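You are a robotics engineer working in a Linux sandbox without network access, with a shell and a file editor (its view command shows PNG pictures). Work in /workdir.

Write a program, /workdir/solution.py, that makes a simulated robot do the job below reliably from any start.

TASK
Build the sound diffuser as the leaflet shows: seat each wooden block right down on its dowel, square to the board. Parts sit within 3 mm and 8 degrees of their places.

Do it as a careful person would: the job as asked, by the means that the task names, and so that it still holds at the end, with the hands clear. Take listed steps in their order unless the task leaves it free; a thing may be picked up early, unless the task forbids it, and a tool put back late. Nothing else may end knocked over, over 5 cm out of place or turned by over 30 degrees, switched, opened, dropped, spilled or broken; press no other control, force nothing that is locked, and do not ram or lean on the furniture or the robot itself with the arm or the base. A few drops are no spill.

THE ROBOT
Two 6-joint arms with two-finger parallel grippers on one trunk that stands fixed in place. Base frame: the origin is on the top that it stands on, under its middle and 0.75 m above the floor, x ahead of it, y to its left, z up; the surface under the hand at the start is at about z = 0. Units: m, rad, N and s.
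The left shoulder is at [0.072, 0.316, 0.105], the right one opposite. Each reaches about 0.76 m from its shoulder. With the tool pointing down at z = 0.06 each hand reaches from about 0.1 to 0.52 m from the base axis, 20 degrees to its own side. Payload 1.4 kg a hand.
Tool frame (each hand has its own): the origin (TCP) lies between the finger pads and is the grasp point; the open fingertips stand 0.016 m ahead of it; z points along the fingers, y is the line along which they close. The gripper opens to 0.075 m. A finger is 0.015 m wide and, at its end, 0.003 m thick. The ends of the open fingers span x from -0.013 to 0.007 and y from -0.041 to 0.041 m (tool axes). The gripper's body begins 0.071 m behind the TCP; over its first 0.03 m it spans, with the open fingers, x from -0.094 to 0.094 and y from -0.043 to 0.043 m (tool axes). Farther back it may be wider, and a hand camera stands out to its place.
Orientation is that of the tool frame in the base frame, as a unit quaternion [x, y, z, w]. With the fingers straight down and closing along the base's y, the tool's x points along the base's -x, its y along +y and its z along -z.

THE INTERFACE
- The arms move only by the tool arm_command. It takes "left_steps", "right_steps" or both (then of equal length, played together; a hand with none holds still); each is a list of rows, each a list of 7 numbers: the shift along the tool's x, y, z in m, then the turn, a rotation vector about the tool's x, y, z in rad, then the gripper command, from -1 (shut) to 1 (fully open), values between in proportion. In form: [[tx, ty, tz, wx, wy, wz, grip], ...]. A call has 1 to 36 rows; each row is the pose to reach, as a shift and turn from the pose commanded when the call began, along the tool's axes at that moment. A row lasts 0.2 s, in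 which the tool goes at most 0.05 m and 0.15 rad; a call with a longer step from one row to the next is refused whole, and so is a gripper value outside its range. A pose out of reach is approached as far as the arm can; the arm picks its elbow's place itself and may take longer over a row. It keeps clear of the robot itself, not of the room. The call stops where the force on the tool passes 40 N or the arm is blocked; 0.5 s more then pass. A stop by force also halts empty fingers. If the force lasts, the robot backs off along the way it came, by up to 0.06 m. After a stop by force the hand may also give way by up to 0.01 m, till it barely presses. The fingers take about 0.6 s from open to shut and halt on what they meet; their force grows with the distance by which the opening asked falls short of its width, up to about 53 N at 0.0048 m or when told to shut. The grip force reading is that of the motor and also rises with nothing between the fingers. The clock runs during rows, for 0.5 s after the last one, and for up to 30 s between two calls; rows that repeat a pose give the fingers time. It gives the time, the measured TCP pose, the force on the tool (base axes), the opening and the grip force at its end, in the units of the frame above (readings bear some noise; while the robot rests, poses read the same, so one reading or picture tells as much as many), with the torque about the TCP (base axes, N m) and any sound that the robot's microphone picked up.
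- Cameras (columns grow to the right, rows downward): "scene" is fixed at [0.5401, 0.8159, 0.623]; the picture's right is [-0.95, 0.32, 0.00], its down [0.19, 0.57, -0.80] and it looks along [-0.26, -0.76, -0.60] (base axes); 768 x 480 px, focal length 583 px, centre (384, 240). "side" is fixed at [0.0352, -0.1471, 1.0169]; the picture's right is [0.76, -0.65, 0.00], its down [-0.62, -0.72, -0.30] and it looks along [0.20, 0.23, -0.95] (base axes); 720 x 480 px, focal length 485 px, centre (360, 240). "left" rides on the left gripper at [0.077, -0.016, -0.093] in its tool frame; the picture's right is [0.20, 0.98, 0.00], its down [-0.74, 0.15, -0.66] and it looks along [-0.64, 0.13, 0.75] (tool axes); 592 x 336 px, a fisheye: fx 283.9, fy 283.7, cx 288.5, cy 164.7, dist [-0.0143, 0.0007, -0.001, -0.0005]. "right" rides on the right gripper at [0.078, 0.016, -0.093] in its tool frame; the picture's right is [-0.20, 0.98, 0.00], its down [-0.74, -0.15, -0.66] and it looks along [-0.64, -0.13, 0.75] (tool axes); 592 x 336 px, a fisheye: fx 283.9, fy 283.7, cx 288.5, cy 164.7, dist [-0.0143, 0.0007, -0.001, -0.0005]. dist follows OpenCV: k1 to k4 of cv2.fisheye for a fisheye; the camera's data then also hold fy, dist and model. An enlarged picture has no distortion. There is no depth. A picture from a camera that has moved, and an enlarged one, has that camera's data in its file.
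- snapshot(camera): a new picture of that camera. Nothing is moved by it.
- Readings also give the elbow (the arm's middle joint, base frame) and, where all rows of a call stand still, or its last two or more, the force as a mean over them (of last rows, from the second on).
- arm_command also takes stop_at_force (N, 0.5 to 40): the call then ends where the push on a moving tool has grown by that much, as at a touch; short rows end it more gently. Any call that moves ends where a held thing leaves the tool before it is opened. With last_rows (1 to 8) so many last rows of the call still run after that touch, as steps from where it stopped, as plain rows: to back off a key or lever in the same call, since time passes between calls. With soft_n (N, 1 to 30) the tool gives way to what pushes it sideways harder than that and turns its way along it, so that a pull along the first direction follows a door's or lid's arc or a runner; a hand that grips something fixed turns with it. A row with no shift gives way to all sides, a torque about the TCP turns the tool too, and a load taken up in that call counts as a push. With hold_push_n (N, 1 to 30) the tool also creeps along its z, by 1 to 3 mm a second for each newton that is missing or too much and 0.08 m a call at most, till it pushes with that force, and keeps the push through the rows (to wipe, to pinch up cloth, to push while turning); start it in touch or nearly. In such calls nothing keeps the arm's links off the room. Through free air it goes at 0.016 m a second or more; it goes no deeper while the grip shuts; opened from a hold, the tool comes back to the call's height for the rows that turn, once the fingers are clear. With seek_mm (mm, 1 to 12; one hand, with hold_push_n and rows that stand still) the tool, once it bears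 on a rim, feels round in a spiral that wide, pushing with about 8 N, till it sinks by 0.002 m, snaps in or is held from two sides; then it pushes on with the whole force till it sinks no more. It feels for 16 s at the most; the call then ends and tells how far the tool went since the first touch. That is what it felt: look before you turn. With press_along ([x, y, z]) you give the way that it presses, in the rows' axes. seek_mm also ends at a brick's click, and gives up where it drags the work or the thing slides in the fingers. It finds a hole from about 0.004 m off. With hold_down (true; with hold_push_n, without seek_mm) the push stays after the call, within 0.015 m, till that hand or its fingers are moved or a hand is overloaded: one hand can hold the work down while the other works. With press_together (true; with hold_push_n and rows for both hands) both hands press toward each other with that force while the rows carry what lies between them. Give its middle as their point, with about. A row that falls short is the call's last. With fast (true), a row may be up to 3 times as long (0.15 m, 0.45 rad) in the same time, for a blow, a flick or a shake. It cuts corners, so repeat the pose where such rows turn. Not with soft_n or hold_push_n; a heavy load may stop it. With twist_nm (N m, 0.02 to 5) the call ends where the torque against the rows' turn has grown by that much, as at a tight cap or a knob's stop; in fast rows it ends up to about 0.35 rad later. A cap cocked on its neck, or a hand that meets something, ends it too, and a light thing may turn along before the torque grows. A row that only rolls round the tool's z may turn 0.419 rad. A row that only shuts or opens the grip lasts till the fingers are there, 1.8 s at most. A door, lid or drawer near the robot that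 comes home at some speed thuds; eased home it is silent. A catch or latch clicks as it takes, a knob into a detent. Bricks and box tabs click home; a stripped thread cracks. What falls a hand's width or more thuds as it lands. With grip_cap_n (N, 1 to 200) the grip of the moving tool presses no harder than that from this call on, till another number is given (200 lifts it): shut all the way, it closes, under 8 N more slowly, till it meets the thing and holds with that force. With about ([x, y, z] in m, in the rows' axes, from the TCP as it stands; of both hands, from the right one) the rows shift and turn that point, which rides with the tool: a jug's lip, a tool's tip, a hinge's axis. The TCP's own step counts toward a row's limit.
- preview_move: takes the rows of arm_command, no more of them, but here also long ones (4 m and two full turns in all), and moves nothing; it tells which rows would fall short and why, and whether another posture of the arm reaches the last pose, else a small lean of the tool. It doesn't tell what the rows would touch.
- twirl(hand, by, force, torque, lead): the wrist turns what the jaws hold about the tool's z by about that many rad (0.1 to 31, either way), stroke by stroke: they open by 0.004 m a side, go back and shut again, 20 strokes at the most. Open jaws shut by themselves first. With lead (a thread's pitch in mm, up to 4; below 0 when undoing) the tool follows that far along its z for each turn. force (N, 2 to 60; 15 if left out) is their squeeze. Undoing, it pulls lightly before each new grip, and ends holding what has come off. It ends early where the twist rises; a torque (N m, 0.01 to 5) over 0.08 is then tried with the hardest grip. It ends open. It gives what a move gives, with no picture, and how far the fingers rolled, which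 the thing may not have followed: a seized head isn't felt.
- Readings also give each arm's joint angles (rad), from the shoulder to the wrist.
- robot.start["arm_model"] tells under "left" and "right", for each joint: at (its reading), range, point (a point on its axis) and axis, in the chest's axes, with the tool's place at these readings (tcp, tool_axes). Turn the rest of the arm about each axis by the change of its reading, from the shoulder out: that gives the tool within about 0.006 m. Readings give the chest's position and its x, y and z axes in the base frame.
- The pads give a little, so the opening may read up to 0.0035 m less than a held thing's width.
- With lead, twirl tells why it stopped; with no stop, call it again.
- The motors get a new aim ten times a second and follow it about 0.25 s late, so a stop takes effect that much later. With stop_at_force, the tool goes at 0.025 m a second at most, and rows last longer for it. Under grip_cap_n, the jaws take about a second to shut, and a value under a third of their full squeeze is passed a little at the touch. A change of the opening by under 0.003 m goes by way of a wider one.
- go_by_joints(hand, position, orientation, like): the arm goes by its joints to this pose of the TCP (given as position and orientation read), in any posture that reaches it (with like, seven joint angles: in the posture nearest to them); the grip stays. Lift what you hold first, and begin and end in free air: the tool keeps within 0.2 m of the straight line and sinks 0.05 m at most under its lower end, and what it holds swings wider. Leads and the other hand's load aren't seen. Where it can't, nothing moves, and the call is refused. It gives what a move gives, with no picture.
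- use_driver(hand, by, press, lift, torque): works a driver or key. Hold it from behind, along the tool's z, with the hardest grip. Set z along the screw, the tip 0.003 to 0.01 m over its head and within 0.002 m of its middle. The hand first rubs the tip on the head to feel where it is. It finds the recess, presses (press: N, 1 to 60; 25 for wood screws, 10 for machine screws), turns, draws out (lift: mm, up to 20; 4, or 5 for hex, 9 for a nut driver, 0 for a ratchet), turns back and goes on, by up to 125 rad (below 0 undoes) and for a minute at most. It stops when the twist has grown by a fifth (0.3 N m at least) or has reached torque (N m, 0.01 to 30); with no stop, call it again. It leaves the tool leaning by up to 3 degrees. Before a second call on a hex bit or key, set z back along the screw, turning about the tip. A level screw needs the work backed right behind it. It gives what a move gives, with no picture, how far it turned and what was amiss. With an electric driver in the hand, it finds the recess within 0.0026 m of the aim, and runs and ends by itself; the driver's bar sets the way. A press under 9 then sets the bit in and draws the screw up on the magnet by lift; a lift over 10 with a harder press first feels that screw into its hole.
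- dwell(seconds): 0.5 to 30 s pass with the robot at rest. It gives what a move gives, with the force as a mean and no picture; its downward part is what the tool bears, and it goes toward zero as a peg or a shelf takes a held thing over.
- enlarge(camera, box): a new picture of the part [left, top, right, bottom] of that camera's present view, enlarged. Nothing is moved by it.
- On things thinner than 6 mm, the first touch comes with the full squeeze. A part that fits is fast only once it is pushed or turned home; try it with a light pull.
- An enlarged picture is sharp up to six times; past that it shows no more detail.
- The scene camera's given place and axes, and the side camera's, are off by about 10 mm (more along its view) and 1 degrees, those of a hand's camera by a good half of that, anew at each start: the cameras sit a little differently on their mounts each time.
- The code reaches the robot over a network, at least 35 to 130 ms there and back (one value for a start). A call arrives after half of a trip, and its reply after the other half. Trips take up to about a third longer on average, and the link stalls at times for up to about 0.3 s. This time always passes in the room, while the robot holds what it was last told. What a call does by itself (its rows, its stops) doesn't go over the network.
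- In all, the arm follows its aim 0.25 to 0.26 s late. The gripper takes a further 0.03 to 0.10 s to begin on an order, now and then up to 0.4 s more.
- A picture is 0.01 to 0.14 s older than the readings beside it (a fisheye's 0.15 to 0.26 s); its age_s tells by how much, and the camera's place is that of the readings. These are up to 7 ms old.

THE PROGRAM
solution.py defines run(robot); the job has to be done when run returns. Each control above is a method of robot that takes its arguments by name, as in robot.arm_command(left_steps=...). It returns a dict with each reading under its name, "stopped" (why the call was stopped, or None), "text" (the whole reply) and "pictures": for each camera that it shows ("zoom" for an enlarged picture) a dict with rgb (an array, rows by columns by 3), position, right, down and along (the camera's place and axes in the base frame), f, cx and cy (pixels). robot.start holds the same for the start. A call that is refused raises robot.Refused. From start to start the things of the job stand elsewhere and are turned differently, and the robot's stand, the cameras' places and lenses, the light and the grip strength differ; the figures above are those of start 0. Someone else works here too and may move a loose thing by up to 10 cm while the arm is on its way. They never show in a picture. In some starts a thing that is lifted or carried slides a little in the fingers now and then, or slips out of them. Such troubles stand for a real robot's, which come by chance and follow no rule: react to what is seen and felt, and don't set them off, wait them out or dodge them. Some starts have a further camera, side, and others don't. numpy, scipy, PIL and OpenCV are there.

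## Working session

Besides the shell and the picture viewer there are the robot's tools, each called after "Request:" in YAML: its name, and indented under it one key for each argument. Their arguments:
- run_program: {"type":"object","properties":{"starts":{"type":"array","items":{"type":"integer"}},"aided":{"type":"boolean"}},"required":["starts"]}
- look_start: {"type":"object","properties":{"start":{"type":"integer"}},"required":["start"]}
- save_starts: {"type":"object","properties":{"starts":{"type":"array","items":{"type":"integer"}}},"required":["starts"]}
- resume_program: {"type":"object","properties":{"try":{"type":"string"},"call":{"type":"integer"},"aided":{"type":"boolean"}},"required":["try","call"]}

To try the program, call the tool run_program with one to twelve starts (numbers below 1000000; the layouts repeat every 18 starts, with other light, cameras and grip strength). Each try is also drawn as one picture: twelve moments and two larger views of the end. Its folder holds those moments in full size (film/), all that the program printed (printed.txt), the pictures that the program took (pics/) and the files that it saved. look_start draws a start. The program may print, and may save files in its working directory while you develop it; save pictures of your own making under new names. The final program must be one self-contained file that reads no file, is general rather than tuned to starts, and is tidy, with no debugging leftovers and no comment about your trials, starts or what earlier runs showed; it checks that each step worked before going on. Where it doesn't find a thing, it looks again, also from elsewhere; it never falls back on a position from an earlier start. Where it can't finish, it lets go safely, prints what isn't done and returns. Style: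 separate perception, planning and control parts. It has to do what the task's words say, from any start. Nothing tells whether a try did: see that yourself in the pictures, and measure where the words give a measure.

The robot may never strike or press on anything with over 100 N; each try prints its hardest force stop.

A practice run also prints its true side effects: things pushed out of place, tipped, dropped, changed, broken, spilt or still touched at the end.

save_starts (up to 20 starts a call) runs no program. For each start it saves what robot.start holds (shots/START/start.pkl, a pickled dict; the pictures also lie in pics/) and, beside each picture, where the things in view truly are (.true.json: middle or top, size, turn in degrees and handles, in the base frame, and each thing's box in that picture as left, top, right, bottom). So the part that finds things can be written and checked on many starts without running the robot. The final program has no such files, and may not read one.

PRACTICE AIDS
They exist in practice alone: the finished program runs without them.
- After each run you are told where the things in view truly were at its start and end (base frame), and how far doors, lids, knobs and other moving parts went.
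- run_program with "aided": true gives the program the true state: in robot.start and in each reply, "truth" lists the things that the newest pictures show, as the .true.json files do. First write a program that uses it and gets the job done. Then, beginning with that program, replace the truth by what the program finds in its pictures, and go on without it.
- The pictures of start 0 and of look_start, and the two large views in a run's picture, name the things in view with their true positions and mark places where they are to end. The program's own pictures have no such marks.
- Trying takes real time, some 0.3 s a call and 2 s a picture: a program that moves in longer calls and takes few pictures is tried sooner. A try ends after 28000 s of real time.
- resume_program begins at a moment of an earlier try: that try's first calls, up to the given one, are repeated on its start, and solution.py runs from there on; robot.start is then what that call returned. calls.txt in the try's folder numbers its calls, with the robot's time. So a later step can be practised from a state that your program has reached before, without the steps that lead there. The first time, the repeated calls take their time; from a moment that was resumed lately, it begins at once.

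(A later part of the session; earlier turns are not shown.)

View /workdir/tmp/side0.png

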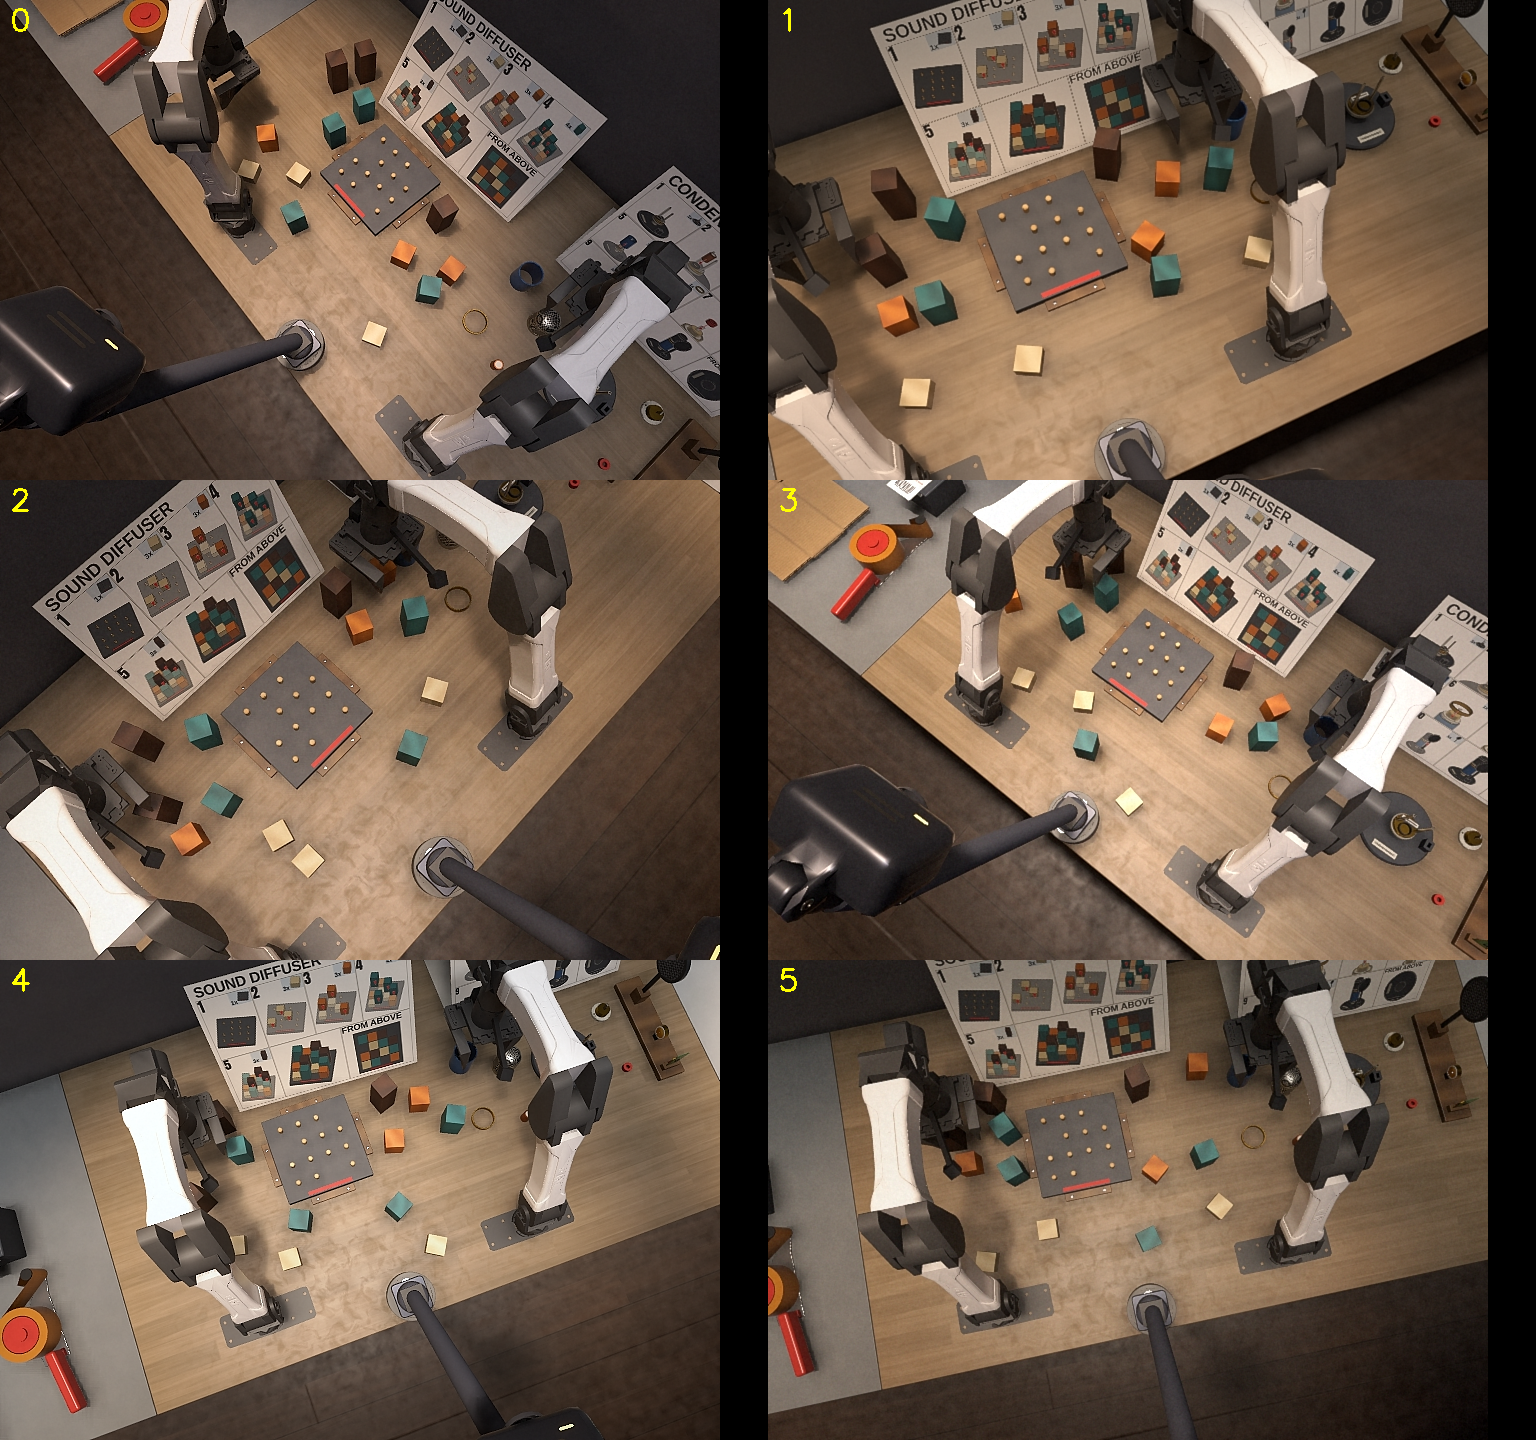

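View /workdir/tmp/scene0.png

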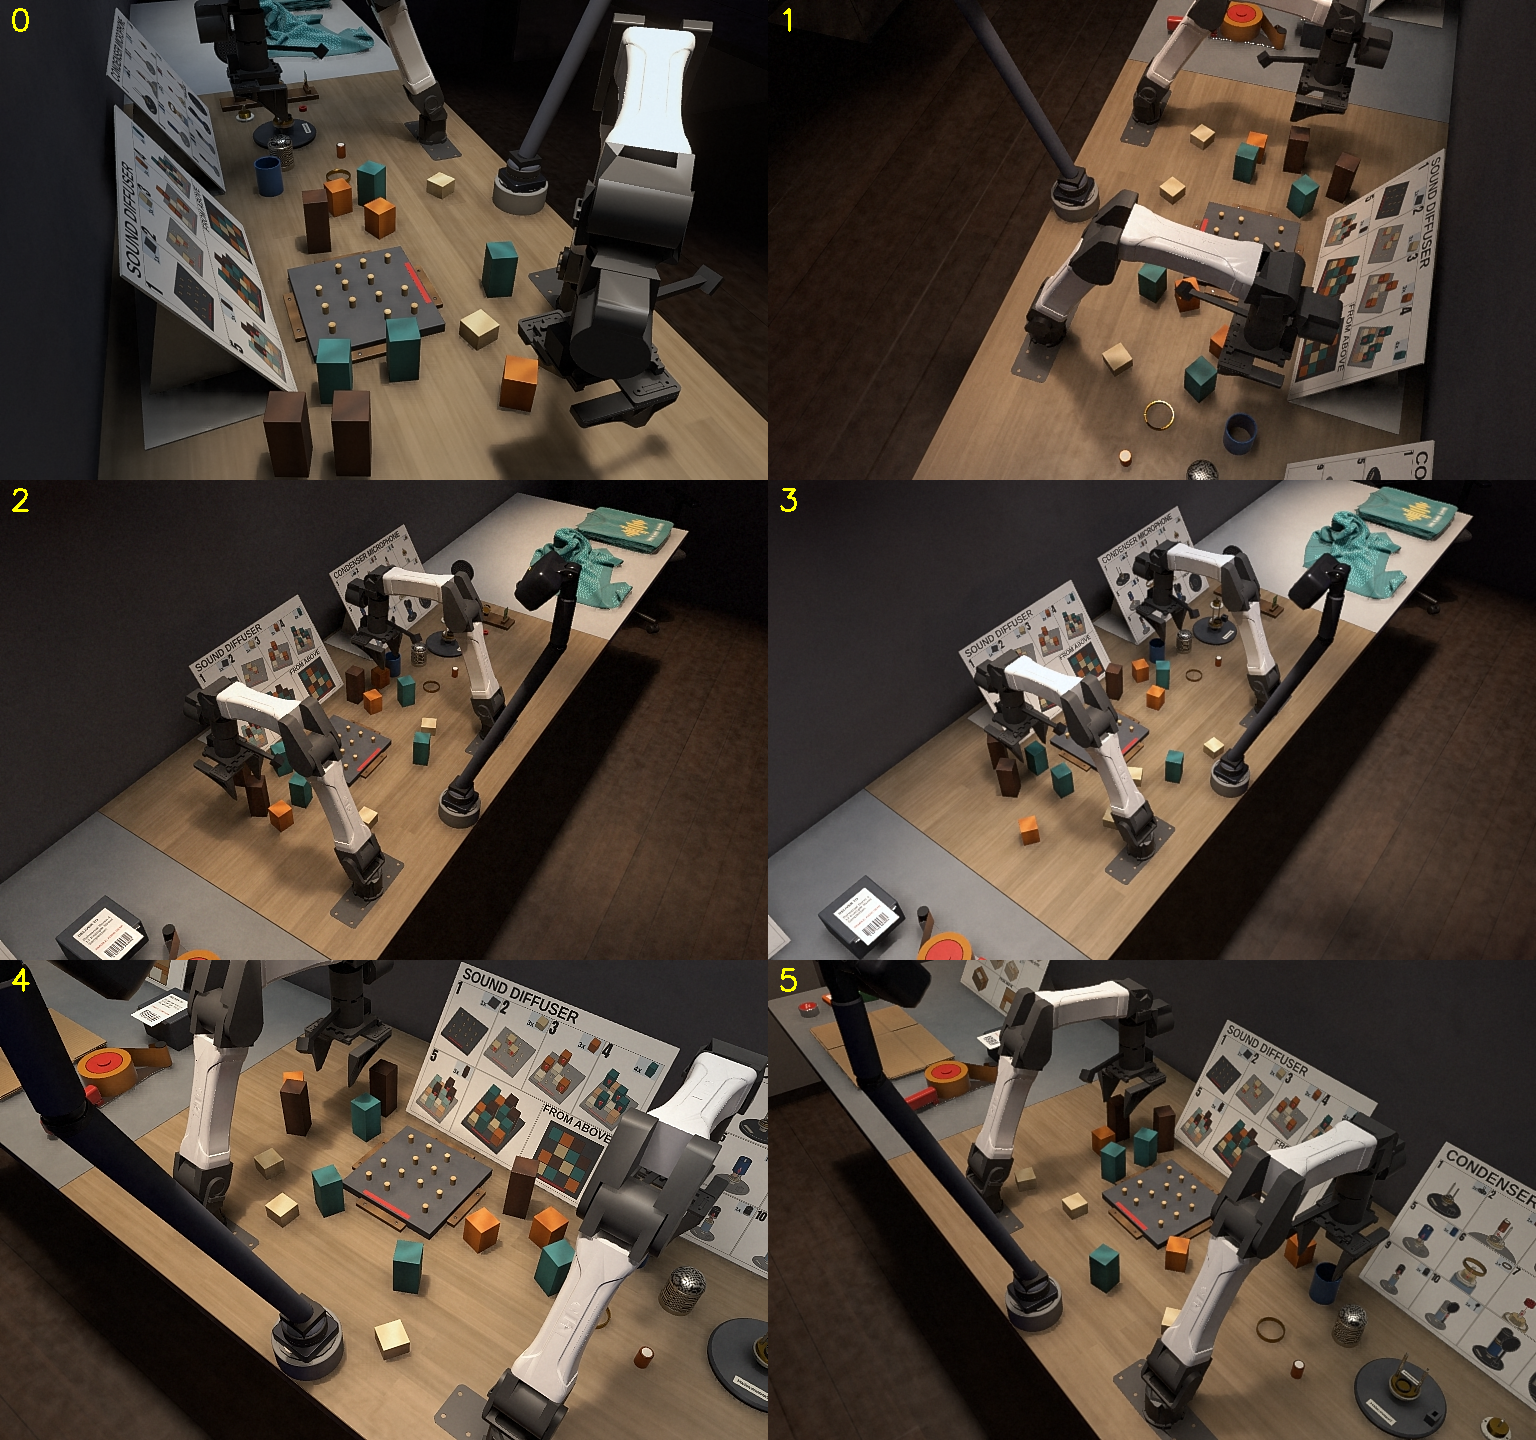

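```bash
cd /workdir; cat > solution.py <<'E'
import numpy as np, cv2
def run(robot):
    print(dir(robot))
    def z(name,cam,box):
        r=robot.enlarge(camera=cam,box=box)
        p=r['pictures']['zoom']
        print(name,{k:(v if k!='rgb' else v.shape) for k,v in p.items()}, r['text'])
        cv2.imwrite(name+'.png',p['rgb'][...,::-1])
    z('leaf','side',[20,0,340,250])
    z('leaf_above','side',[215,60,315,150])
    z('board','side',[200,150,400,320])
    z('board2','side',[260,190,340,280])
    print(robot.start.get('truth'))
    r=robot.enlarge(camera='left',box=[100,0,400,200])
    p=r['pictures']['zoom']
    print({k:(v if k!='rgb' else v.shape) for k,v in p.items()})
    cv2.imwrite('leftz.png',p['rgb'][...,::-1])
E
python3 - <<'E'
import json
for i in range(18):
    seen={}
    for c in ['side','scene','left','right']:
        for t in json.load(open(f'/workdir/shots/{i}/pics/000_{c}.true.json'))['things']:
            seen[(t['name'],tuple(t['centre']))]=t
    print(i,' '.join(f"{t['name'].split()[0]}({t['centre'][0]:.2f},{t['centre'][1]:.2f})" for k,t in sorted(seen.items())))
E
```

```text
0 body(0.45,-0.20) head(0.41,-0.28) long(0.16,0.22) long(0.27,-0.09) long(0.36,0.33) long(0.45,0.33) longest(0.40,0.02) longest(0.46,0.44) longest(0.52,0.42) medium(0.23,0.42) medium(0.28,0.01) medium(0.34,-0.08) short(0.13,-0.08) short(0.15,0.38) short(0.23,0.30) transformer(0.28,-0.28)
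1 body(0.45,-0.40) head(0.41,-0.48) long(0.22,-0.16) long(0.32,0.18) long(0.36,-0.33) long(0.46,0.13) longest(0.42,0.24) longest(0.46,-0.16) longest(0.53,0.19) medium(0.29,-0.16) medium(0.33,0.25) medium(0.39,-0.24) short(0.19,0.09) short(0.21,-0.32) short(0.21,0.26) trim(0.31,-0.40)
2 body(0.45,-0.40) head(0.41,-0.48) long(0.17,-0.11) long(0.34,-0.29) long(0.34,0.18) long(0.46,0.12) longest(0.41,0.26) longest(0.47,-0.23) longest(0.52,0.21) medium(0.34,0.26) medium(0.40,-0.21) medium(0.45,-0.33) short(0.17,0.15) short(0.22,-0.22) short(0.24,0.15) trim(0.31,-0.40)
3 body(0.45,-0.29) head(0.41,-0.39) long(0.13,0.07) long(0.33,0.28) long(0.36,-0.20) long(0.43,0.26) longest(0.43,0.36) longest(0.45,-0.08) longest(0.52,0.31) medium(0.29,0.43) medium(0.33,-0.12) medium(0.44,-0.19) short(0.09,-0.07) short(0.16,0.28) short(0.20,0.14) trim(0.31,-0.29)
4 body(0.45,-0.29) head(0.41,-0.39) long(0.18,-0.04) long(0.23,0.16) long(0.32,-0.22) long(0.41,0.24) longest(0.34,0.35) longest(0.42,-0.10) longest(0.49,0.26) medium(0.32,-0.08) medium(0.39,-0.17) medium(0.41,0.42) short(0.08,-0.09) short(0.16,0.21) short(0.23,0.31) trim(0.31,-0.29)
5 body(0.45,-0.29) head(0.41,-0.39) long(0.14,-0.02) long(0.29,-0.17) long(0.34,0.22) long(0.43,0.22) longest(0.43,0.34) longest(0.46,-0.07) longest(0.49,0.24) medium(0.28,-0.07) medium(0.37,0.31) medium(0.48,-0.20) short(0.16,0.32) short(0.18,-0.18) short(0.20,0.18) trim(0.31,-0.29)
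6 body(0.45,-0.29) head(0.41,-0.39) long(0.22,-0.06) long(0.31,0.25) long(0.35,-0.17) long(0.41,0.24) longest(0.41,0.35) longest(0.45,-0.09) longest(0.49,0.25) medium(0.26,0.32) medium(0.35,-0.08) medium(0.43,-0.20) short(0.16,0.16) short(0.22,-0.23) short(0.30,0.39) trim(0.31,-0.29)
7 body(0.45,-0.20) head(0.41,-0.28) long(0.18,0.06) long(0.30,-0.07) long(0.33,0.33) long(0.46,0.38) longest(0.34,0.41) longest(0.44,0.04) longest(0.54,0.41) medium(0.27,0.04) medium(0.33,0.53) medium(0.36,0.00) short(0.17,0.40) short(0.17,-0.08) short(0.25,0.40) transformer(0.28,-0.28)
8 body(0.45,-0.24) head(0.41,-0.34) long(0.13,0.07) long(0.35,-0.12) long(0.35,0.34) long(0.41,0.31) longest(0.46,0.43) longest(0.47,0.31) longest(0.50,-0.05) medium(0.30,0.47) medium(0.42,-0.06) medium(0.47,-0.15) short(0.18,0.28) short(0.19,-0.06) short(0.26,0.32) trim(0.31,-0.24)
9 body(0.45,-0.24) head(0.41,-0.34) long(0.14,0.08) long(0.21,0.20) long(0.26,-0.06) long(0.42,0.32) longest(0.44,-0.05) longest(0.50,0.34) longest(0.51,0.41) medium(0.23,0.03) medium(0.34,0.38) medium(0.37,-0.12) short(0.17,-0.14) short(0.23,0.32) short(0.34,0.30) trim(0.31,-0.24)
10 body(0.45,-0.29) head(0.41,-0.39) long(0.24,-0.09) long(0.33,0.24) long(0.34,-0.15) long(0.42,0.24) longest(0.44,-0.09) longest(0.46,0.32) longest(0.55,0.27) medium(0.33,-0.09) medium(0.34,0.35) medium(0.35,-0.22) short(0.12,-0.15) short(0.18,0.25) short(0.21,0.13) trim(0.31,-0.29)
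11 body(0.45,-0.29) head(0.41,-0.39) long(0.20,0.04) long(0.24,-0.21) long(0.38,0.22) long(0.45,0.28) longest(0.41,-0.06) longest(0.47,0.39) longest(0.51,0.28) medium(0.17,0.37) medium(0.21,-0.04) medium(0.43,-0.17) short(0.15,0.27) short(0.16,-0.14) short(0.25,0.23) trim(0.31,-0.29)
12 body(0.45,-0.29) head(0.41,-0.39) long(0.17,0.00) long(0.32,-0.20) long(0.34,0.23) long(0.41,0.28) longest(0.40,0.39) longest(0.43,-0.09) longest(0.57,0.28) medium(0.33,0.30) medium(0.35,-0.07) medium(0.45,-0.19) short(0.10,-0.09) short(0.17,0.14) short(0.19,0.32) trim(0.31,-0.29)
13 body(0.40,-0.34) head(0.36,-0.43) long(0.16,-0.14) long(0.26,-0.25) long(0.27,0.19) long(0.35,0.21) longest(0.30,0.34) longest(0.39,-0.13) longest(0.43,0.26) medium(0.26,0.25) medium(0.28,-0.12) medium(0.39,-0.19) short(0.06,0.14) short(0.07,-0.16) short(0.16,0.11) trim(0.26,-0.34)
14 body(0.45,-0.29) head(0.41,-0.39) long(0.23,-0.09) long(0.34,0.26) long(0.41,-0.07) long(0.47,0.23) longest(0.40,0.36) longest(0.47,-0.10) longest(0.48,0.30) medium(0.29,-0.10) medium(0.30,-0.19) medium(0.33,0.43) short(0.17,-0.22) short(0.17,0.27) short(0.24,0.27) trim(0.31,-0.29)
15 body(0.45,-0.49) diffuser(0.37,-0.12) long(0.20,-0.02) long(0.21,-0.23) long(0.34,-0.35) long(0.40,0.07) longest(0.41,-0.29) longest(0.42,0.17) longest(0.49,0.08) medium(0.30,-0.28) medium(0.32,0.26) medium(0.35,-0.42) short(0.13,0.09) short(0.24,-0.39) short(0.29,0.06) trim(0.31,-0.49)
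16 body(0.45,-0.29) head(0.41,-0.39) long(0.17,0.01) long(0.26,-0.12) long(0.32,0.26) long(0.40,0.26) longest(0.43,-0.07) longest(0.47,0.33) longest(0.48,0.26) medium(0.32,0.38) medium(0.36,-0.10) medium(0.43,-0.17) short(0.17,0.21) short(0.24,0.30) short(0.25,-0.20) trim(0.31,-0.29)
17 body(0.45,-0.40) head(0.41,-0.48) long(0.14,-0.03) long(0.28,-0.26) long(0.35,0.14) long(0.42,0.15) longest(0.41,-0.21) longest(0.43,0.22) longest(0.49,0.20) medium(0.23,-0.19) medium(0.33,0.26) medium(0.45,-0.31) short(0.16,0.12) short(0.26,0.26) short(0.35,-0.25) trim(0.31,-0.40)
```

Request:
run_program:
  starts: [2]
  aided: true

```text
start 2: the program ran to its end; ended at 0 s after 5 calls; force stops 0; side effects: none; picture: runs/003_start2/film.png
truly, at the start (base frame, m): short wooden block middle [0.217, -0.221, 0.015], turned 116.0 degrees; short wooden block middle [0.169, 0.149, 0.015], turned -89.0 degrees; short wooden block middle [0.236, 0.155, 0.015], turned -106.0 degrees; medium wooden block middle [0.399, -0.214, 0.028], turned -115.0 degrees; medium wooden block middle [0.337, 0.262, 0.028], turned 78.0 degrees; medium wooden block middle [0.449, -0.326, 0.028], turned -101.0 degrees; long wooden block middle [0.174, -0.11, 0.04], turned 23.0 degrees; long wooden block middle [0.455, 0.121, 0.04], turned -117.0 degrees; long wooden block middle [0.338, -0.295, 0.04], turned -34.0 degrees; long wooden block middle [0.343, 0.179, 0.04], turned -76.0 degrees; longest wooden block middle [0.518, 0.21, 0.053], turned -69.0 degrees; longest wooden block middle [0.409, 0.26, 0.053], turned -60.0 degrees; longest wooden block middle [0.468, -0.225, 0.053], turned -177.0 degrees; body sleeve middle [0.45, -0.395, 0.032], turned -90.0 degrees; trim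 ring middle [0.31, -0.395, 0.005], turned -90.0 degrees; head grille middle [0.41, -0.485, 0.035], turned -90.0 degrees
truly, at the end (base frame, m): short wooden block middle [0.217, -0.221, 0.015], turned 116.0 degrees; short wooden block middle [0.169, 0.149, 0.015], turned -89.0 degrees; short wooden block middle [0.236, 0.155, 0.015], turned -106.0 degrees; medium wooden block middle [0.399, -0.214, 0.028], turned -115.0 degrees; medium wooden block middle [0.337, 0.262, 0.028], turned 78.0 degrees; medium wooden block middle [0.449, -0.326, 0.028], turned -101.0 degrees; long wooden block middle [0.174, -0.11, 0.04], turned 23.0 degrees; long wooden block middle [0.455, 0.121, 0.04], turned -117.0 degrees; long wooden block middle [0.338, -0.295, 0.04], turned -34.0 degrees; long wooden block middle [0.343, 0.179, 0.04], turned -76.0 degrees; longest wooden block middle [0.518, 0.21, 0.053], turned -69.0 degrees; longest wooden block middle [0.409, 0.26, 0.053], turned -60.0 degrees; longest wooden block middle [0.468, -0.225, 0.053], turned -177.0 degrees; body sleeve middle [0.45, -0.395, 0.032], turned -90.0 degrees; trim ring middle [0.31, -0.395, 0.005], turned -90.0 degrees; head grille middle [0.41, -0.485, 0.035], turned -90.0 degrees
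.04, 0.03], 'yaw': 116.0, 'tilt': 0, 'foot_top_z': [0.0, 0.03]}, {'name': 'short wooden block', 'centre': [0.169, 0.149, 0.015], 'size': [0.04, 0.04, 0.03], 'yaw': -89.0, 'tilt': 0, 'foot_top_z': [0.0, 0.03]}, {'name': 'short wooden block', 'centre': [0.236, 0.155, 0.015], 'size': [0.04, 0.04, 0.03], 'yaw': -106.0, 'tilt': 0, 'foot_top_z': [0.0, 0.03]}, {'name': 'medium wooden block', 'centre': [0.399, -0.214, 0.028], 'size': [0.04, 0.04, 0.055], 'yaw': -115.0, 'tilt': 0, 'foot_top_z': [0.0, 0.055]}, {'name': 'medium wooden block', 'centre': [0.337, 0.262, 0.028], 'size': [0.04, 0.04, 0.055], 'yaw': 78.0, 'tilt': 0, 'foot_top_z': [0.0, 0.055]}, {'name': 'medium wooden block', 'centre': [0.449, -0.326, 0.028], 'size': [0.04, 0.04, 0.055], 'yaw': -101.0, 'tilt': 0, 'foot_top_z': [0.0, 0.055]}, {'name': 'long wooden block', 'centre': [0.174, -0.11, 0.04], 'size': [0.04, 0.04, 0.08], 'yaw': 23.0, 'tilt': 0, 'foot_top_z': [0.0, 0.08]}, {'name': 'long wooden block', 'centre': [0.455, 0.121, 0.04], 'size': [0.04, 0.04, 0.08], 'yaw': -117.0, 'tilt': 0, 'foot_top_z': [0.0, 0.08]}, {'name': 'long wooden block', 'centre': [0.338, -0.295, 0.04], 'size': [0.04, 0.04, 0.08], 'yaw': -34.0, 'tilt': 0, 'foot_top_z': [0.0, 0.08]}, {'name': 'long wooden block', 'centre': [0.343, 0.179, 0.04], 'size': [0.04, 0.04, 0.08], 'yaw': -76.0, 'tilt': 0, 'foot_top_z': [0.0, 0.08]}, {'name': 'longest wooden block', 'centre': [0.518, 0.21, 0.053], 'size': [0.04, 0.04, 0.105], 'yaw': -69.0, 'tilt': 0, 'foot_top_z': [0.0, 0.105]}, {'name': 'longest wooden block', 'centre': [0.409, 0.26, 0.053], 'size': [0.04, 0.04, 0.105], 'yaw': -60.0, 'tilt': 0, 'foot_top_z': [0.0, 0.105]}, {'name': 'longest wooden block', 'centre': [0.468, -0.225, 0.053], 'size': [0.04, 0.04, 0.105], 'yaw': -177.0, 'tilt': 0, 'foot_top_z':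 [0.0, 0.105]}, {'name': 'body sleeve', 'centre': [0.45, -0.395, 0.032], 'size': [0.051, 0.051, 0.064], 'yaw': -90.0, 'tilt': 0, 'foot_top_z': [0.0, 0.064]}, {'name': 'trim ring', 'centre': [0.31, -0.395, 0.005], 'size': [0.051, 0.051, 0.009], 'yaw': -90.0, 'tilt': 0, 'foot_top_z': [0.0, 0.009]}, {'name': 'head grille', 'centre': [0.41, -0.485, 0.035], 'size': [0.051, 0.051, 0.069], 'yaw': -90.0, 'tilt': 0, 'foot_top_z': [0.0, 0.069]}]
{'position': array([0.3183, 0.2824, 0.2271]), 'right': array([-0.2041,  0.9789, -0.0011]), 'down': array([0.7422, 0.1555, 0.6518]), 'along': array([ 0.6382,  0.1322, -0.7584]), 'f': 419.4, 'cx': 391.4, 'cy': 435.9, 'age_s': 0.214, 'rgb': (592, 592, 3)}
```

```bash
cd /workdir; ls -R runs/003_start2; head -c 3000 runs/003_start2/printed.txt; cat runs/003_start2/calls.txt; python3 - <<'E'
import json
for c in ['side','scene','left','right']:
    for t in json.load(open(f'/workdir/shots/15/pics/000_{c}.true.json'))['things']:
        if 'diff' in t['name']: print(c,t)
E
```

```text
runs/003_start2:
board.png
board2.png
calls.txt
film
film.png
leaf.png
leaf_above.png
leftz.png
pics
printed.txt
solution.py

runs/003_start2/film:
00_0s.png
01_0s.png
02_0s.png
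03_0s.png
04_0s.png
05_0s.png
06_0s.png
07_0s.png
08_0s.png
09_0s.png
10_0s.png
11_0s.png

runs/003_start2/pics:
000_left.json
000_left.png
000_right.json
000_right.png
000_scene.json
000_scene.png
000_side.json
000_side.png
001_zoom.json
001_zoom.png
002_zoom.json
002_zoom.png
003_zoom.json
003_zoom.png
004_zoom.json
004_zoom.png
005_zoom.json
005_zoom.png
['Refused', '__class__', '__delattr__', '__dict__', '__dir__', '__doc__', '__eq__', '__firstlineno__', '__format__', '__ge__', '__getattr__', '__getattribute__', '__getstate__', '__gt__', '__hash__', '__init__', '__init_subclass__', '__le__', '__lt__', '__module__', '__ne__', '__new__', '__reduce__', '__reduce_ex__', '__repr__', '__setattr__', '__sizeof__', '__static_attributes__', '__str__', '__subclasshook__', '__weakref__', '_answer', '_n', 'start']
leaf {'position': array([0.1029, 0.0965, 1.0267]), 'right': array([-0.7225, -0.6914,  0.    ]), 'down': array([-0.6716,  0.7017, -0.2379]), 'along': array([ 0.1645, -0.1719, -0.9713]), 'f': 1106.9, 'cx': 691.2, 'cy': 460.8, 'age_s': 0.032, 'rgb': (480, 720, 3)} 1.92 times; it has an f, cx and cy of its own
leaf_above {'position': array([0.1029, 0.0965, 1.0267]), 'right': array([-0.7225, -0.6914,  0.    ]), 'down': array([-0.6716,  0.7017, -0.2379]), 'along': array([ 0.1645, -0.1719, -0.9713]), 'f': 3074.7, 'cx': 866.7, 'cy': 960.0, 'age_s': 0.022, 'rgb': (480, 720, 3)} 5.33 times; it has an f, cx and cy of its own
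board {'position': array([0.1029, 0.0965, 1.0267]), 'right': array([-0.7225, -0.6914,  0.    ]), 'down': array([-0.6716,  0.7017, -0.2379]), 'along': array([ 0.1645, -0.1719, -0.9713]), 'f': 1627.8, 'cx': 529.4, 'cy': 254.1, 'age_s': 0.045, 'rgb': (480, 720, 3)} 2.82 times; it has an f, cx and cy of its own
board2 {'position': array([0.1029, 0.0965, 1.0267]), 'right': array([-0.7225, -0.6914,  0.    ]), 'down': array([-0.6716,  0.7017, -0.2379]), 'along': array([ 0.1645, -0.1719, -0.9713]), 'f': 3074.7, 'cx': 680.0, 'cy': 266.7, 'age_s': 0.044, 'rgb': (480, 720, 3)} 5.33 times; it has an f, cx and cy of its own
[{'name': 'short wooden block', 'centre': [0.217, -0.221, 0.015], 'size': [0.04, 0.04, 0.03], 'yaw': 116.0, 'tilt': 0, 'foot_top_z': [0.0, 0.03]}, {'name': 'short wooden block', 'centre': [0.169, 0.149, 0.015], 'size': [0.04, 0.04, 0.03], 'yaw': -89.0, 'tilt': 0, 'foot_top_z': [0.0, 0.03]}, {'name': 'short wooden block', 'centre': [0.236, 0.155, 0.015], 'size': [0.04, 0.04, 0.03], 'yaw': -106.0, 'tilt': 0, 'foot_top_z': [0.0, 0.03]}, {'name': 'medium wooden block', 'centre': [0.399, -0.214, 0.028], 'size': [0.04, 0.04, 0.055], 'yaw': -115.0, 'tilt': 0, 'foot_top_z': [0.0, 0.055]}, {'name': 'medium wooden block', 'centre': [0.337, 0.262, 0.028], 'size': [0.04, 0.04, 0.055], 'yaw': 78.0, 'tilt': 0, 'foot_top_z': [0.0, 0.055]}, {'name': 'medium wooden block', 'centre': [0.449, -0.326, 0.028], 'size': [0.04, 0.04, 0.055], 'yaw': -101.0, 'tilt': 0, 'foot_top_z': [0.0, 0.055]}, {'name': 'long wooden block', 'centre': [0.174, -0.11, 0.04], 'size': [0.04, 0.04, 0.08], 'yaw': 23.0, 'tilt': 0, 'foot_top_z': [0.0, 0.08]}, {'name': 'long wooden block', 'centre': [0.455, 0.121, 0.04], 'size': [0.04, 0.04, 0.08], 'yaw': -117.0, 'tilt': 0, 'foot_top_z': [0.0, 0.08]}, {'name': 'long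 wooden block', 'centre': [0.338, -0.295, 0.04], 'size': [0.04, 0.04, 0.08], 'yaw': -34.0, 'tilt': 0, 'foot_top_z': [1 0.1 s enlarge
2 0.2 s enlarge
3 0.2 s enlarge
4 0.3 s enlarge
5 0.4 s enlarge
side {'name': 'diffuser back board', 'centre': [0.37, -0.12, 0.017], 'size': [0.196, 0.196, 0.034], 'yaw': -90.0, 'tilt': 0, 'foot_top_z': [0.0, 0.034], 'box': [226, 158, 378, 303]}
scene {'name': 'diffuser back board', 'centre': [0.37, -0.12, 0.017], 'size': [0.196, 0.196, 0.034], 'yaw': -90.0, 'tilt': 0, 'foot_top_z': [0.0, 0.034], 'box': [373, 232, 478, 293]}
left {'name': 'diffuser back board', 'centre': [0.37, -0.12, 0.017], 'size': [0.196, 0.196, 0.034], 'yaw': -90.0, 'tilt': 0, 'foot_top_z': [0.0, 0.034], 'box': [-22, -28, 40, 96]}
right {'name': 'diffuser back board', 'centre': [0.37, -0.12, 0.017], 'size': [0.196, 0.196, 0.034], 'yaw': -90.0, 'tilt': 0, 'foot_top_z': [0.0, 0.034], 'box': [342, -147, 603, 139]}
```

View /workdir/runs/003_start2/film.png

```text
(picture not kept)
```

View /workdir/runs/003_start2/leaf.png

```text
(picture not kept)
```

View /workdir/runs/003_start2/leaf_above.png

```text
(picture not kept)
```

View /workdir/runs/003_start2/board.png

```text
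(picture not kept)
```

View /workdir/runs/003_start2/leftz.png

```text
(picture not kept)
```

```bash
cd /workdir; cat > tmp/m2.py <<'E'
import pickle,numpy as np,cv2,json
S=[pickle.load(open(f'shots/{i}/start.pkl','rb')) for i in range(18)]
def proj(p,X):
    d=X-p['position']; 
    return np.stack([p['f']*(d@p['right'])/(d@p['along'])+p['cx'],p['f']*(d@p['down'])/(d@p['along'])+p['cy']],-1)
yb=[.18,-.02,-.02,.08,.08,.08,.08,.18,.13,.13,.08,.08,.08,.03,.08,-.12,.08,-.02]
ims=[]
for i,s in enumerate(S):
    p=s['pictures']['side']
    x0=0.37 if i!=13 else 0.32
    xs=x0+np.arange(0.36,-0.14,-0.0012); ys=yb[i]+np.arange(0.16,-0.2,-0.0012)
    X,Y=np.meshgrid(xs,ys,indexing='ij')
    uv=proj(p,np.stack([X,Y,0*X+0.02],-1)).astype(np.float32)
    im=cv2.remap(p['rgb'][...,::-1],uv[...,0],uv[...,1],cv2.INTER_CUBIC)
    cv2.putText(im,str(i),(5,400),0,0.8,(0,255,255),2)
    ims.append(im)
cv2.imwrite('tmp/a.png',np.vstack([np.hstack(ims[k:k+6]) for k in (0,6,12)]))
E
python3 tmp/m2.py
```

```text
(no output)
```

View /workdir/tmp/a.png

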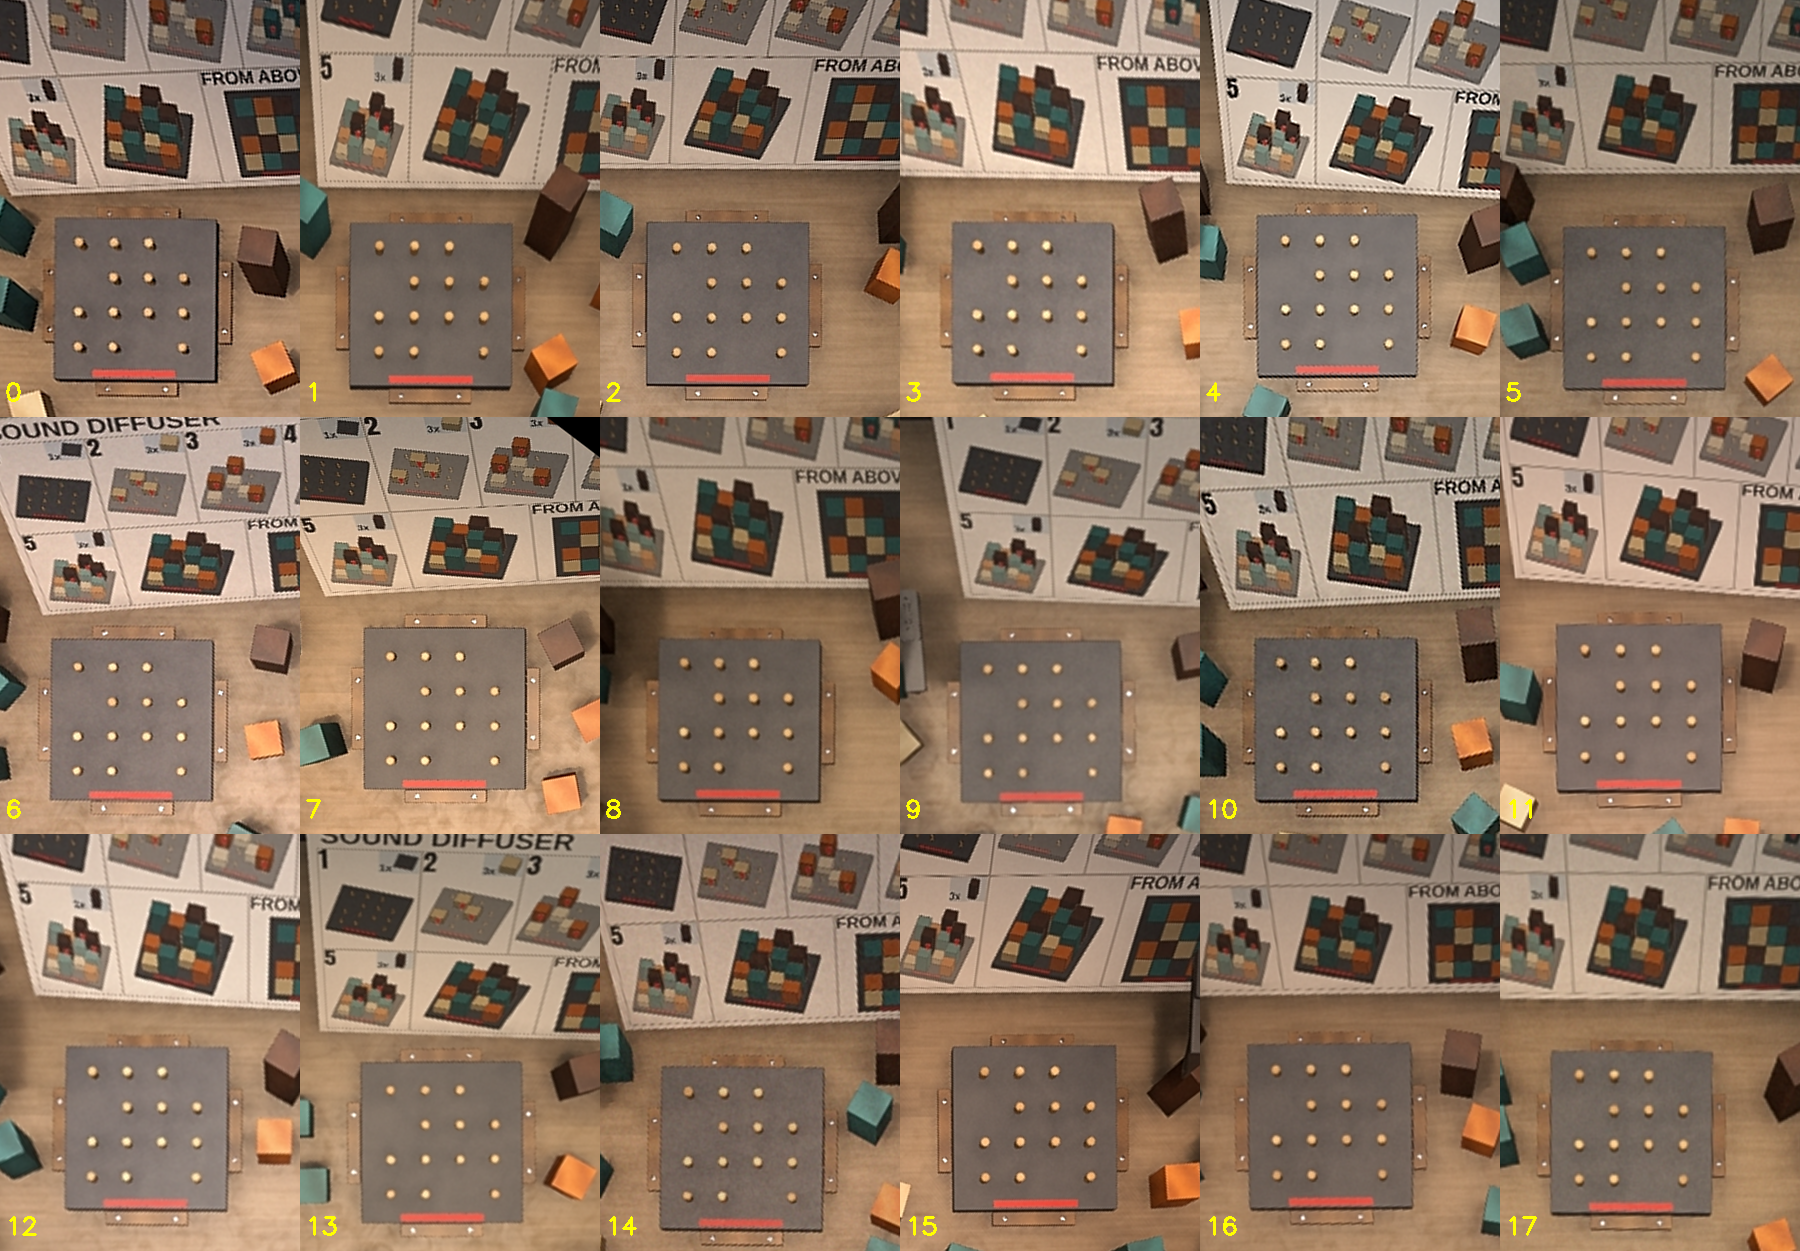

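```bash
cd /workdir; mkdir -p dev; cat > dev/kin.py <<'E'
import numpy as np
from scipy.spatial.transform import Rotation as Rot
def T(R=None,p=None):
    M=np.eye(4)
    if R is not None: M[:3,:3]=R
    if p is not None: M[:3,3]=p
    return M
def rv(v): return Rot.from_rotvec(v).as_matrix()
def pose_of(r,h): return T(Rot.from_quat(r[h+'_orientation']).as_matrix(),r[h+'_position'])
DOWN=np.diag([-1.,1,-1])
def down(p,yaw=0,tilt=0):
    return T(rv([0,0,yaw])@rv([0,-tilt,0])@DOWN,p)
def rows_to(A,B,grip,step=0.04,ang=0.12,hold=0):
    D=np.linalg.inv(A)@B
    w=Rot.from_matrix(D[:3,:3]).as_rotvec(); t=D[:3,3]
    n=max(1,int(np.ceil(max(np.linalg.norm(t)/step,np.linalg.norm(w)/ang))))
    return [[*(t*min(k/n,1)).tolist(),*(w*min(k/n,1)).tolist(),grip] for k in range(1,n+1+hold)]
E
cat > solution.py <<'E'
import sys,time,pickle,os
import numpy as np, cv2
sys.path.insert(0,'/workdir/dev')
from kin import *
def run(robot):
    print(os.getcwd())
    log=[]
    cmd={h:pose_of(robot.start,h) for h in('left','right')}
    def go(h,B,g=1,**k):
        t=time.time()
        r=robot.arm_command(**{h+'_steps':rows_to(cmd[h],B,g,**k)})
        cmd[h]=B
        E=np.linalg.inv(B)@pose_of(r,h)
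        print(h,B[:3,3].round(3),'err',((pose_of(r,h)-B)[:3,3]*1000).round(1),np.degrees(Rot.from_matrix(E[:3,:3]).as_rotvec()).round(2),r['stopped'],r[h+'_force'],list(r['pictures']),'t',r['time'],round(time.time()-t,2))
        log.append((h,B,r))
        return r
    def z(cam,box):
        t=time.time()
        r=robot.enlarge(camera=cam,box=box); log.append((cam,box,r)); print('zoom',round(time.time()-t,2))
    def around(cam,X,s):
        p=robot.start['pictures'][cam]; d=np.array(X)-p['position']
        u=p['f']*(d@p['right'])/(d@p['along'])+p['cx']; v=p['f']*(d@p['down'])/(d@p['along'])+p['cy']
        k=s*p['f']/(d@p['along'])
        z(cam,[int(u-1.5*k),int(v-k),int(u+1.5*k),int(v+k)])
    r=go('left',down([.38,.3,.2])); print(r['text'])
    go('right',down([.38,-.3,.2]))
    go('right',down([.3,-.4,.2]))
    for P,yaw,tilt in [([.33,.05,.2],0,0),([.33,.02,.13],0,0),([.33,.02,.1],0,0),([.33,.02,.13],-1,0),([.33,.02,.16],-1.57,0),([.33,.0,.16],-1.57,.5),([.33,.0,.16],-.7,.0),([.33,.0,.16],0,.5),([.33,.0,.16],0,0)]:
        go('left',down(P,yaw,tilt))
        z('left',[0,0,592,336])
        around('side',np.array(P)+[0,0,.06],.13)
        around('scene',np.array(P)+[0,0,.06],.13)
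    B=cmd['left'].copy()
    for d in [(1,0,0),(1,0,0),(1,0,0),(1,0,0),(-1,0,0),(-1,0,0),(-1,0,0),(-1,0,0),(0,2,0),(0,2,0),(0,-2,0),(0,-2,0),(0,0,-2),(0,0,-2),(0,0,2),(0,0,2)]:
        B=B.copy(); B[:3,3]+=np.array(d)/1000
        go('left',B)
    print(robot.dwell(seconds=3)['text'])
    for g in (0.07,-1,1):
        go('left',B,g)
        z('left',[0,0,592,336])
    print(robot.preview_move(left_steps=[[-.3,0,0,0,0,0,1]])['text'])
    pickle.dump((robot.start,log),open('log.pkl','wb'))
E
```

```text
(no output)
```

Request:
run_program:
  starts: [2]

```text
start 2: the program ran to its end; ended at 40 s after 63 calls; force stops 0; side effects: none; picture: runs/004_start2/film.png
truly, at the start (base frame, m): short wooden block middle [0.217, -0.221, 0.015], turned 116.0 degrees; short wooden block middle [0.169, 0.149, 0.015], turned -89.0 degrees; short wooden block middle [0.236, 0.155, 0.015], turned -106.0 degrees; medium wooden block middle [0.399, -0.214, 0.028], turned -115.0 degrees; medium wooden block middle [0.337, 0.262, 0.028], turned 78.0 degrees; medium wooden block middle [0.449, -0.326, 0.028], turned -101.0 degrees; long wooden block middle [0.174, -0.11, 0.04], turned 23.0 degrees; long wooden block middle [0.455, 0.121, 0.04], turned -117.0 degrees; long wooden block middle [0.338, -0.295, 0.04], turned -34.0 degrees; long wooden block middle [0.343, 0.179, 0.04], turned -76.0 degrees; longest wooden block middle [0.518, 0.21, 0.053], turned -69.0 degrees; longest wooden block middle [0.409, 0.26, 0.053], turned -60.0 degrees; longest wooden block middle [0.468, -0.225, 0.053], turned -177.0 degrees; body sleeve middle [0.45, -0.395, 0.032], turned -90.0 degrees; trim ring middle [0.31, -0.395, 0.005], turned -90.0 degrees; head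 grille middle [0.41, -0.485, 0.035], turned -90.0 degrees
truly, at the end (base frame, m): short wooden block middle [0.217, -0.221, 0.015], turned 116.0 degrees; short wooden block middle [0.169, 0.149, 0.015], turned -89.0 degrees; short wooden block middle [0.236, 0.155, 0.015], turned -106.0 degrees; medium wooden block middle [0.399, -0.214, 0.028], turned -115.0 degrees; medium wooden block middle [0.337, 0.262, 0.028], turned 78.0 degrees; medium wooden block middle [0.449, -0.326, 0.028], turned -101.0 degrees; long wooden block middle [0.174, -0.11, 0.04], turned 23.0 degrees; long wooden block middle [0.455, 0.121, 0.04], turned -117.0 degrees; long wooden block middle [0.338, -0.295, 0.04], turned -34.0 degrees; long wooden block middle [0.343, 0.179, 0.04], turned -76.0 degrees; longest wooden block middle [0.518, 0.21, 0.053], turned -69.0 degrees; longest wooden block middle [0.409, 0.26, 0.053], turned -60.0 degrees; longest wooden block middle [0.468, -0.225, 0.053], turned -177.0 degrees; diffuser back board middle [0.37, -0.02, 0.017], turned -90.0 degrees; trim ring middle [0.31, -0.395, 0.005], turned -90.0 degrees; transformer can middle [0.28, -0.485, 0.015], turned -90.0 degrees
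.34 -0.23] None [3.4, -2.0, 0.7] [] t 24.4 0.59
left [0.332 0.    0.16 ] err [ 21.1  58.6 -46.2] [ 0.23 -0.34 -0.23] None [3.0, -2.8, 0.8] [] t 25.1 0.47
left [0.331 0.    0.16 ] err [ 20.9  58.5 -47. ] [ 0.23 -0.34 -0.11] None [4.2, -2.8, 1.9] [] t 25.9 0.32
left [0.33 0.   0.16] err [ 20.8  59.1 -46.3] [ 0.23 -0.46  0.  ] None [6.4, -4.2, 1.8] [] t 26.7 0.4
left [0.33  0.002 0.16 ] err [ 20.2  58.3 -46.2] [ 0.11 -0.34 -0.23] None [3.4, -2.3, 1.7] [] t 27.4 0.47
left [0.33  0.004 0.16 ] err [ 20.2  58.2 -46.2] [ 0.11 -0.34 -0.23] None [3.0, -2.1, 1.1] [] t 28.2 0.52
left [0.33  0.002 0.16 ] err [ 20.3  58.4 -45.1] [ 0.34 -0.46 -0.11] None [-5.7, 4.1, -3.6] [] t 29.0 0.6
left [0.33 0.   0.16] err [ 20.4  58.3 -45.3] [ 0.34 -0.57  0.  ] None [-3.0, 3.5, -1.1] [] t 29.8 0.86
left [0.33  0.    0.158] err [ 20.1  58.5 -44.7] [ 0.34 -0.46  0.  ] None [1.3, 0.2, 1.1] [] t 30.6 0.44
left [0.33  0.    0.156] err [ 20.4  59.4 -46.3] [ 0.23 -0.34 -0.11] None [-5.3, 2.9, -2.6] [] t 31.4 0.34
left [0.33  0.    0.158] err [ 21.   58.9 -46.7] [ 0.23 -0.34 -0.11] None [-3.9, 3.5, -2.8] [] t 32.2 0.37
left [0.33 0.   0.16] err [ 20.2  58.7 -46.3] [ 0.34 -0.46 -0.11] None [-1.2, 2.0, -1.5] [] t 33.0 0.31
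time: 36.5
left_position: [0.3503, 0.0587, 0.1138]
left_orientation: [-0.001, 1.0, -0.003, 0.004]
left_force: [-0.5, 0.3, -0.9]
left_mean force: [-0.93, 0.83, -1.26]
left_torque: [-0.02, -0.06, -0.03]
left_grip_width: 0.075
left_grip_force: 0.0
left_joint angles: [0.625, 0.555, 0.0, 1.155, 1.421, 1.571, 0.627]
left_elbow: [0.189, 0.2069, 0.3291]
right_position: [0.3082, -0.3978, 0.156]
right_orientation: [0.005, 1.0, 0.0, -0.004]
right_force: [0.5, -1.0, -0.9]
right_mean force: [0.63, -0.16, 0.19]
right_torque: [-0.01, 0.02, -0.04]
right_grip_width: 0.075
right_grip_force: 0.0
right_joint angles: [-0.323, 0.148, 0.0, 1.543, 1.456, 1.573, -0.312]
right_elbow: [0.116, -0.319, 0.366]
chest position: [0.0, 0.0, 0.105]
chest axes: [[1.0, 0.0, 0.0], [0.0, 1.0, 0.0], [0.0, 0.0, 1.0]]
left [0.33 0.   0.16] err [ 20.2  58.7 -46. ] [ 0.34 -0.46 -0.11] None [-0.4, 0.8, -1.0] [] t 37.5 0.73
zoom 0.74
left [0.33 0.   0.16] err [ 20.   58.6 -46.2] [ 0.23 -0.46 -0.11] None [-0.3, 0.2, -1.5] [] t 38.5 0.48
zoom 0.75
left [0.33 0.   0.16] err [ 19.8  58.7 -46.1] [ 0.23 -0.34 -0.11] None [1.2, -0.3, 0.2] [] t 40.0 0.71
zoom 0.83
left hand would fall short: row 1 (row 1: joint 4 at its end (1 is at the shoulder); short by 0.26 m and 0.0 rad; no clear posture reaches the last pose from here)
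```

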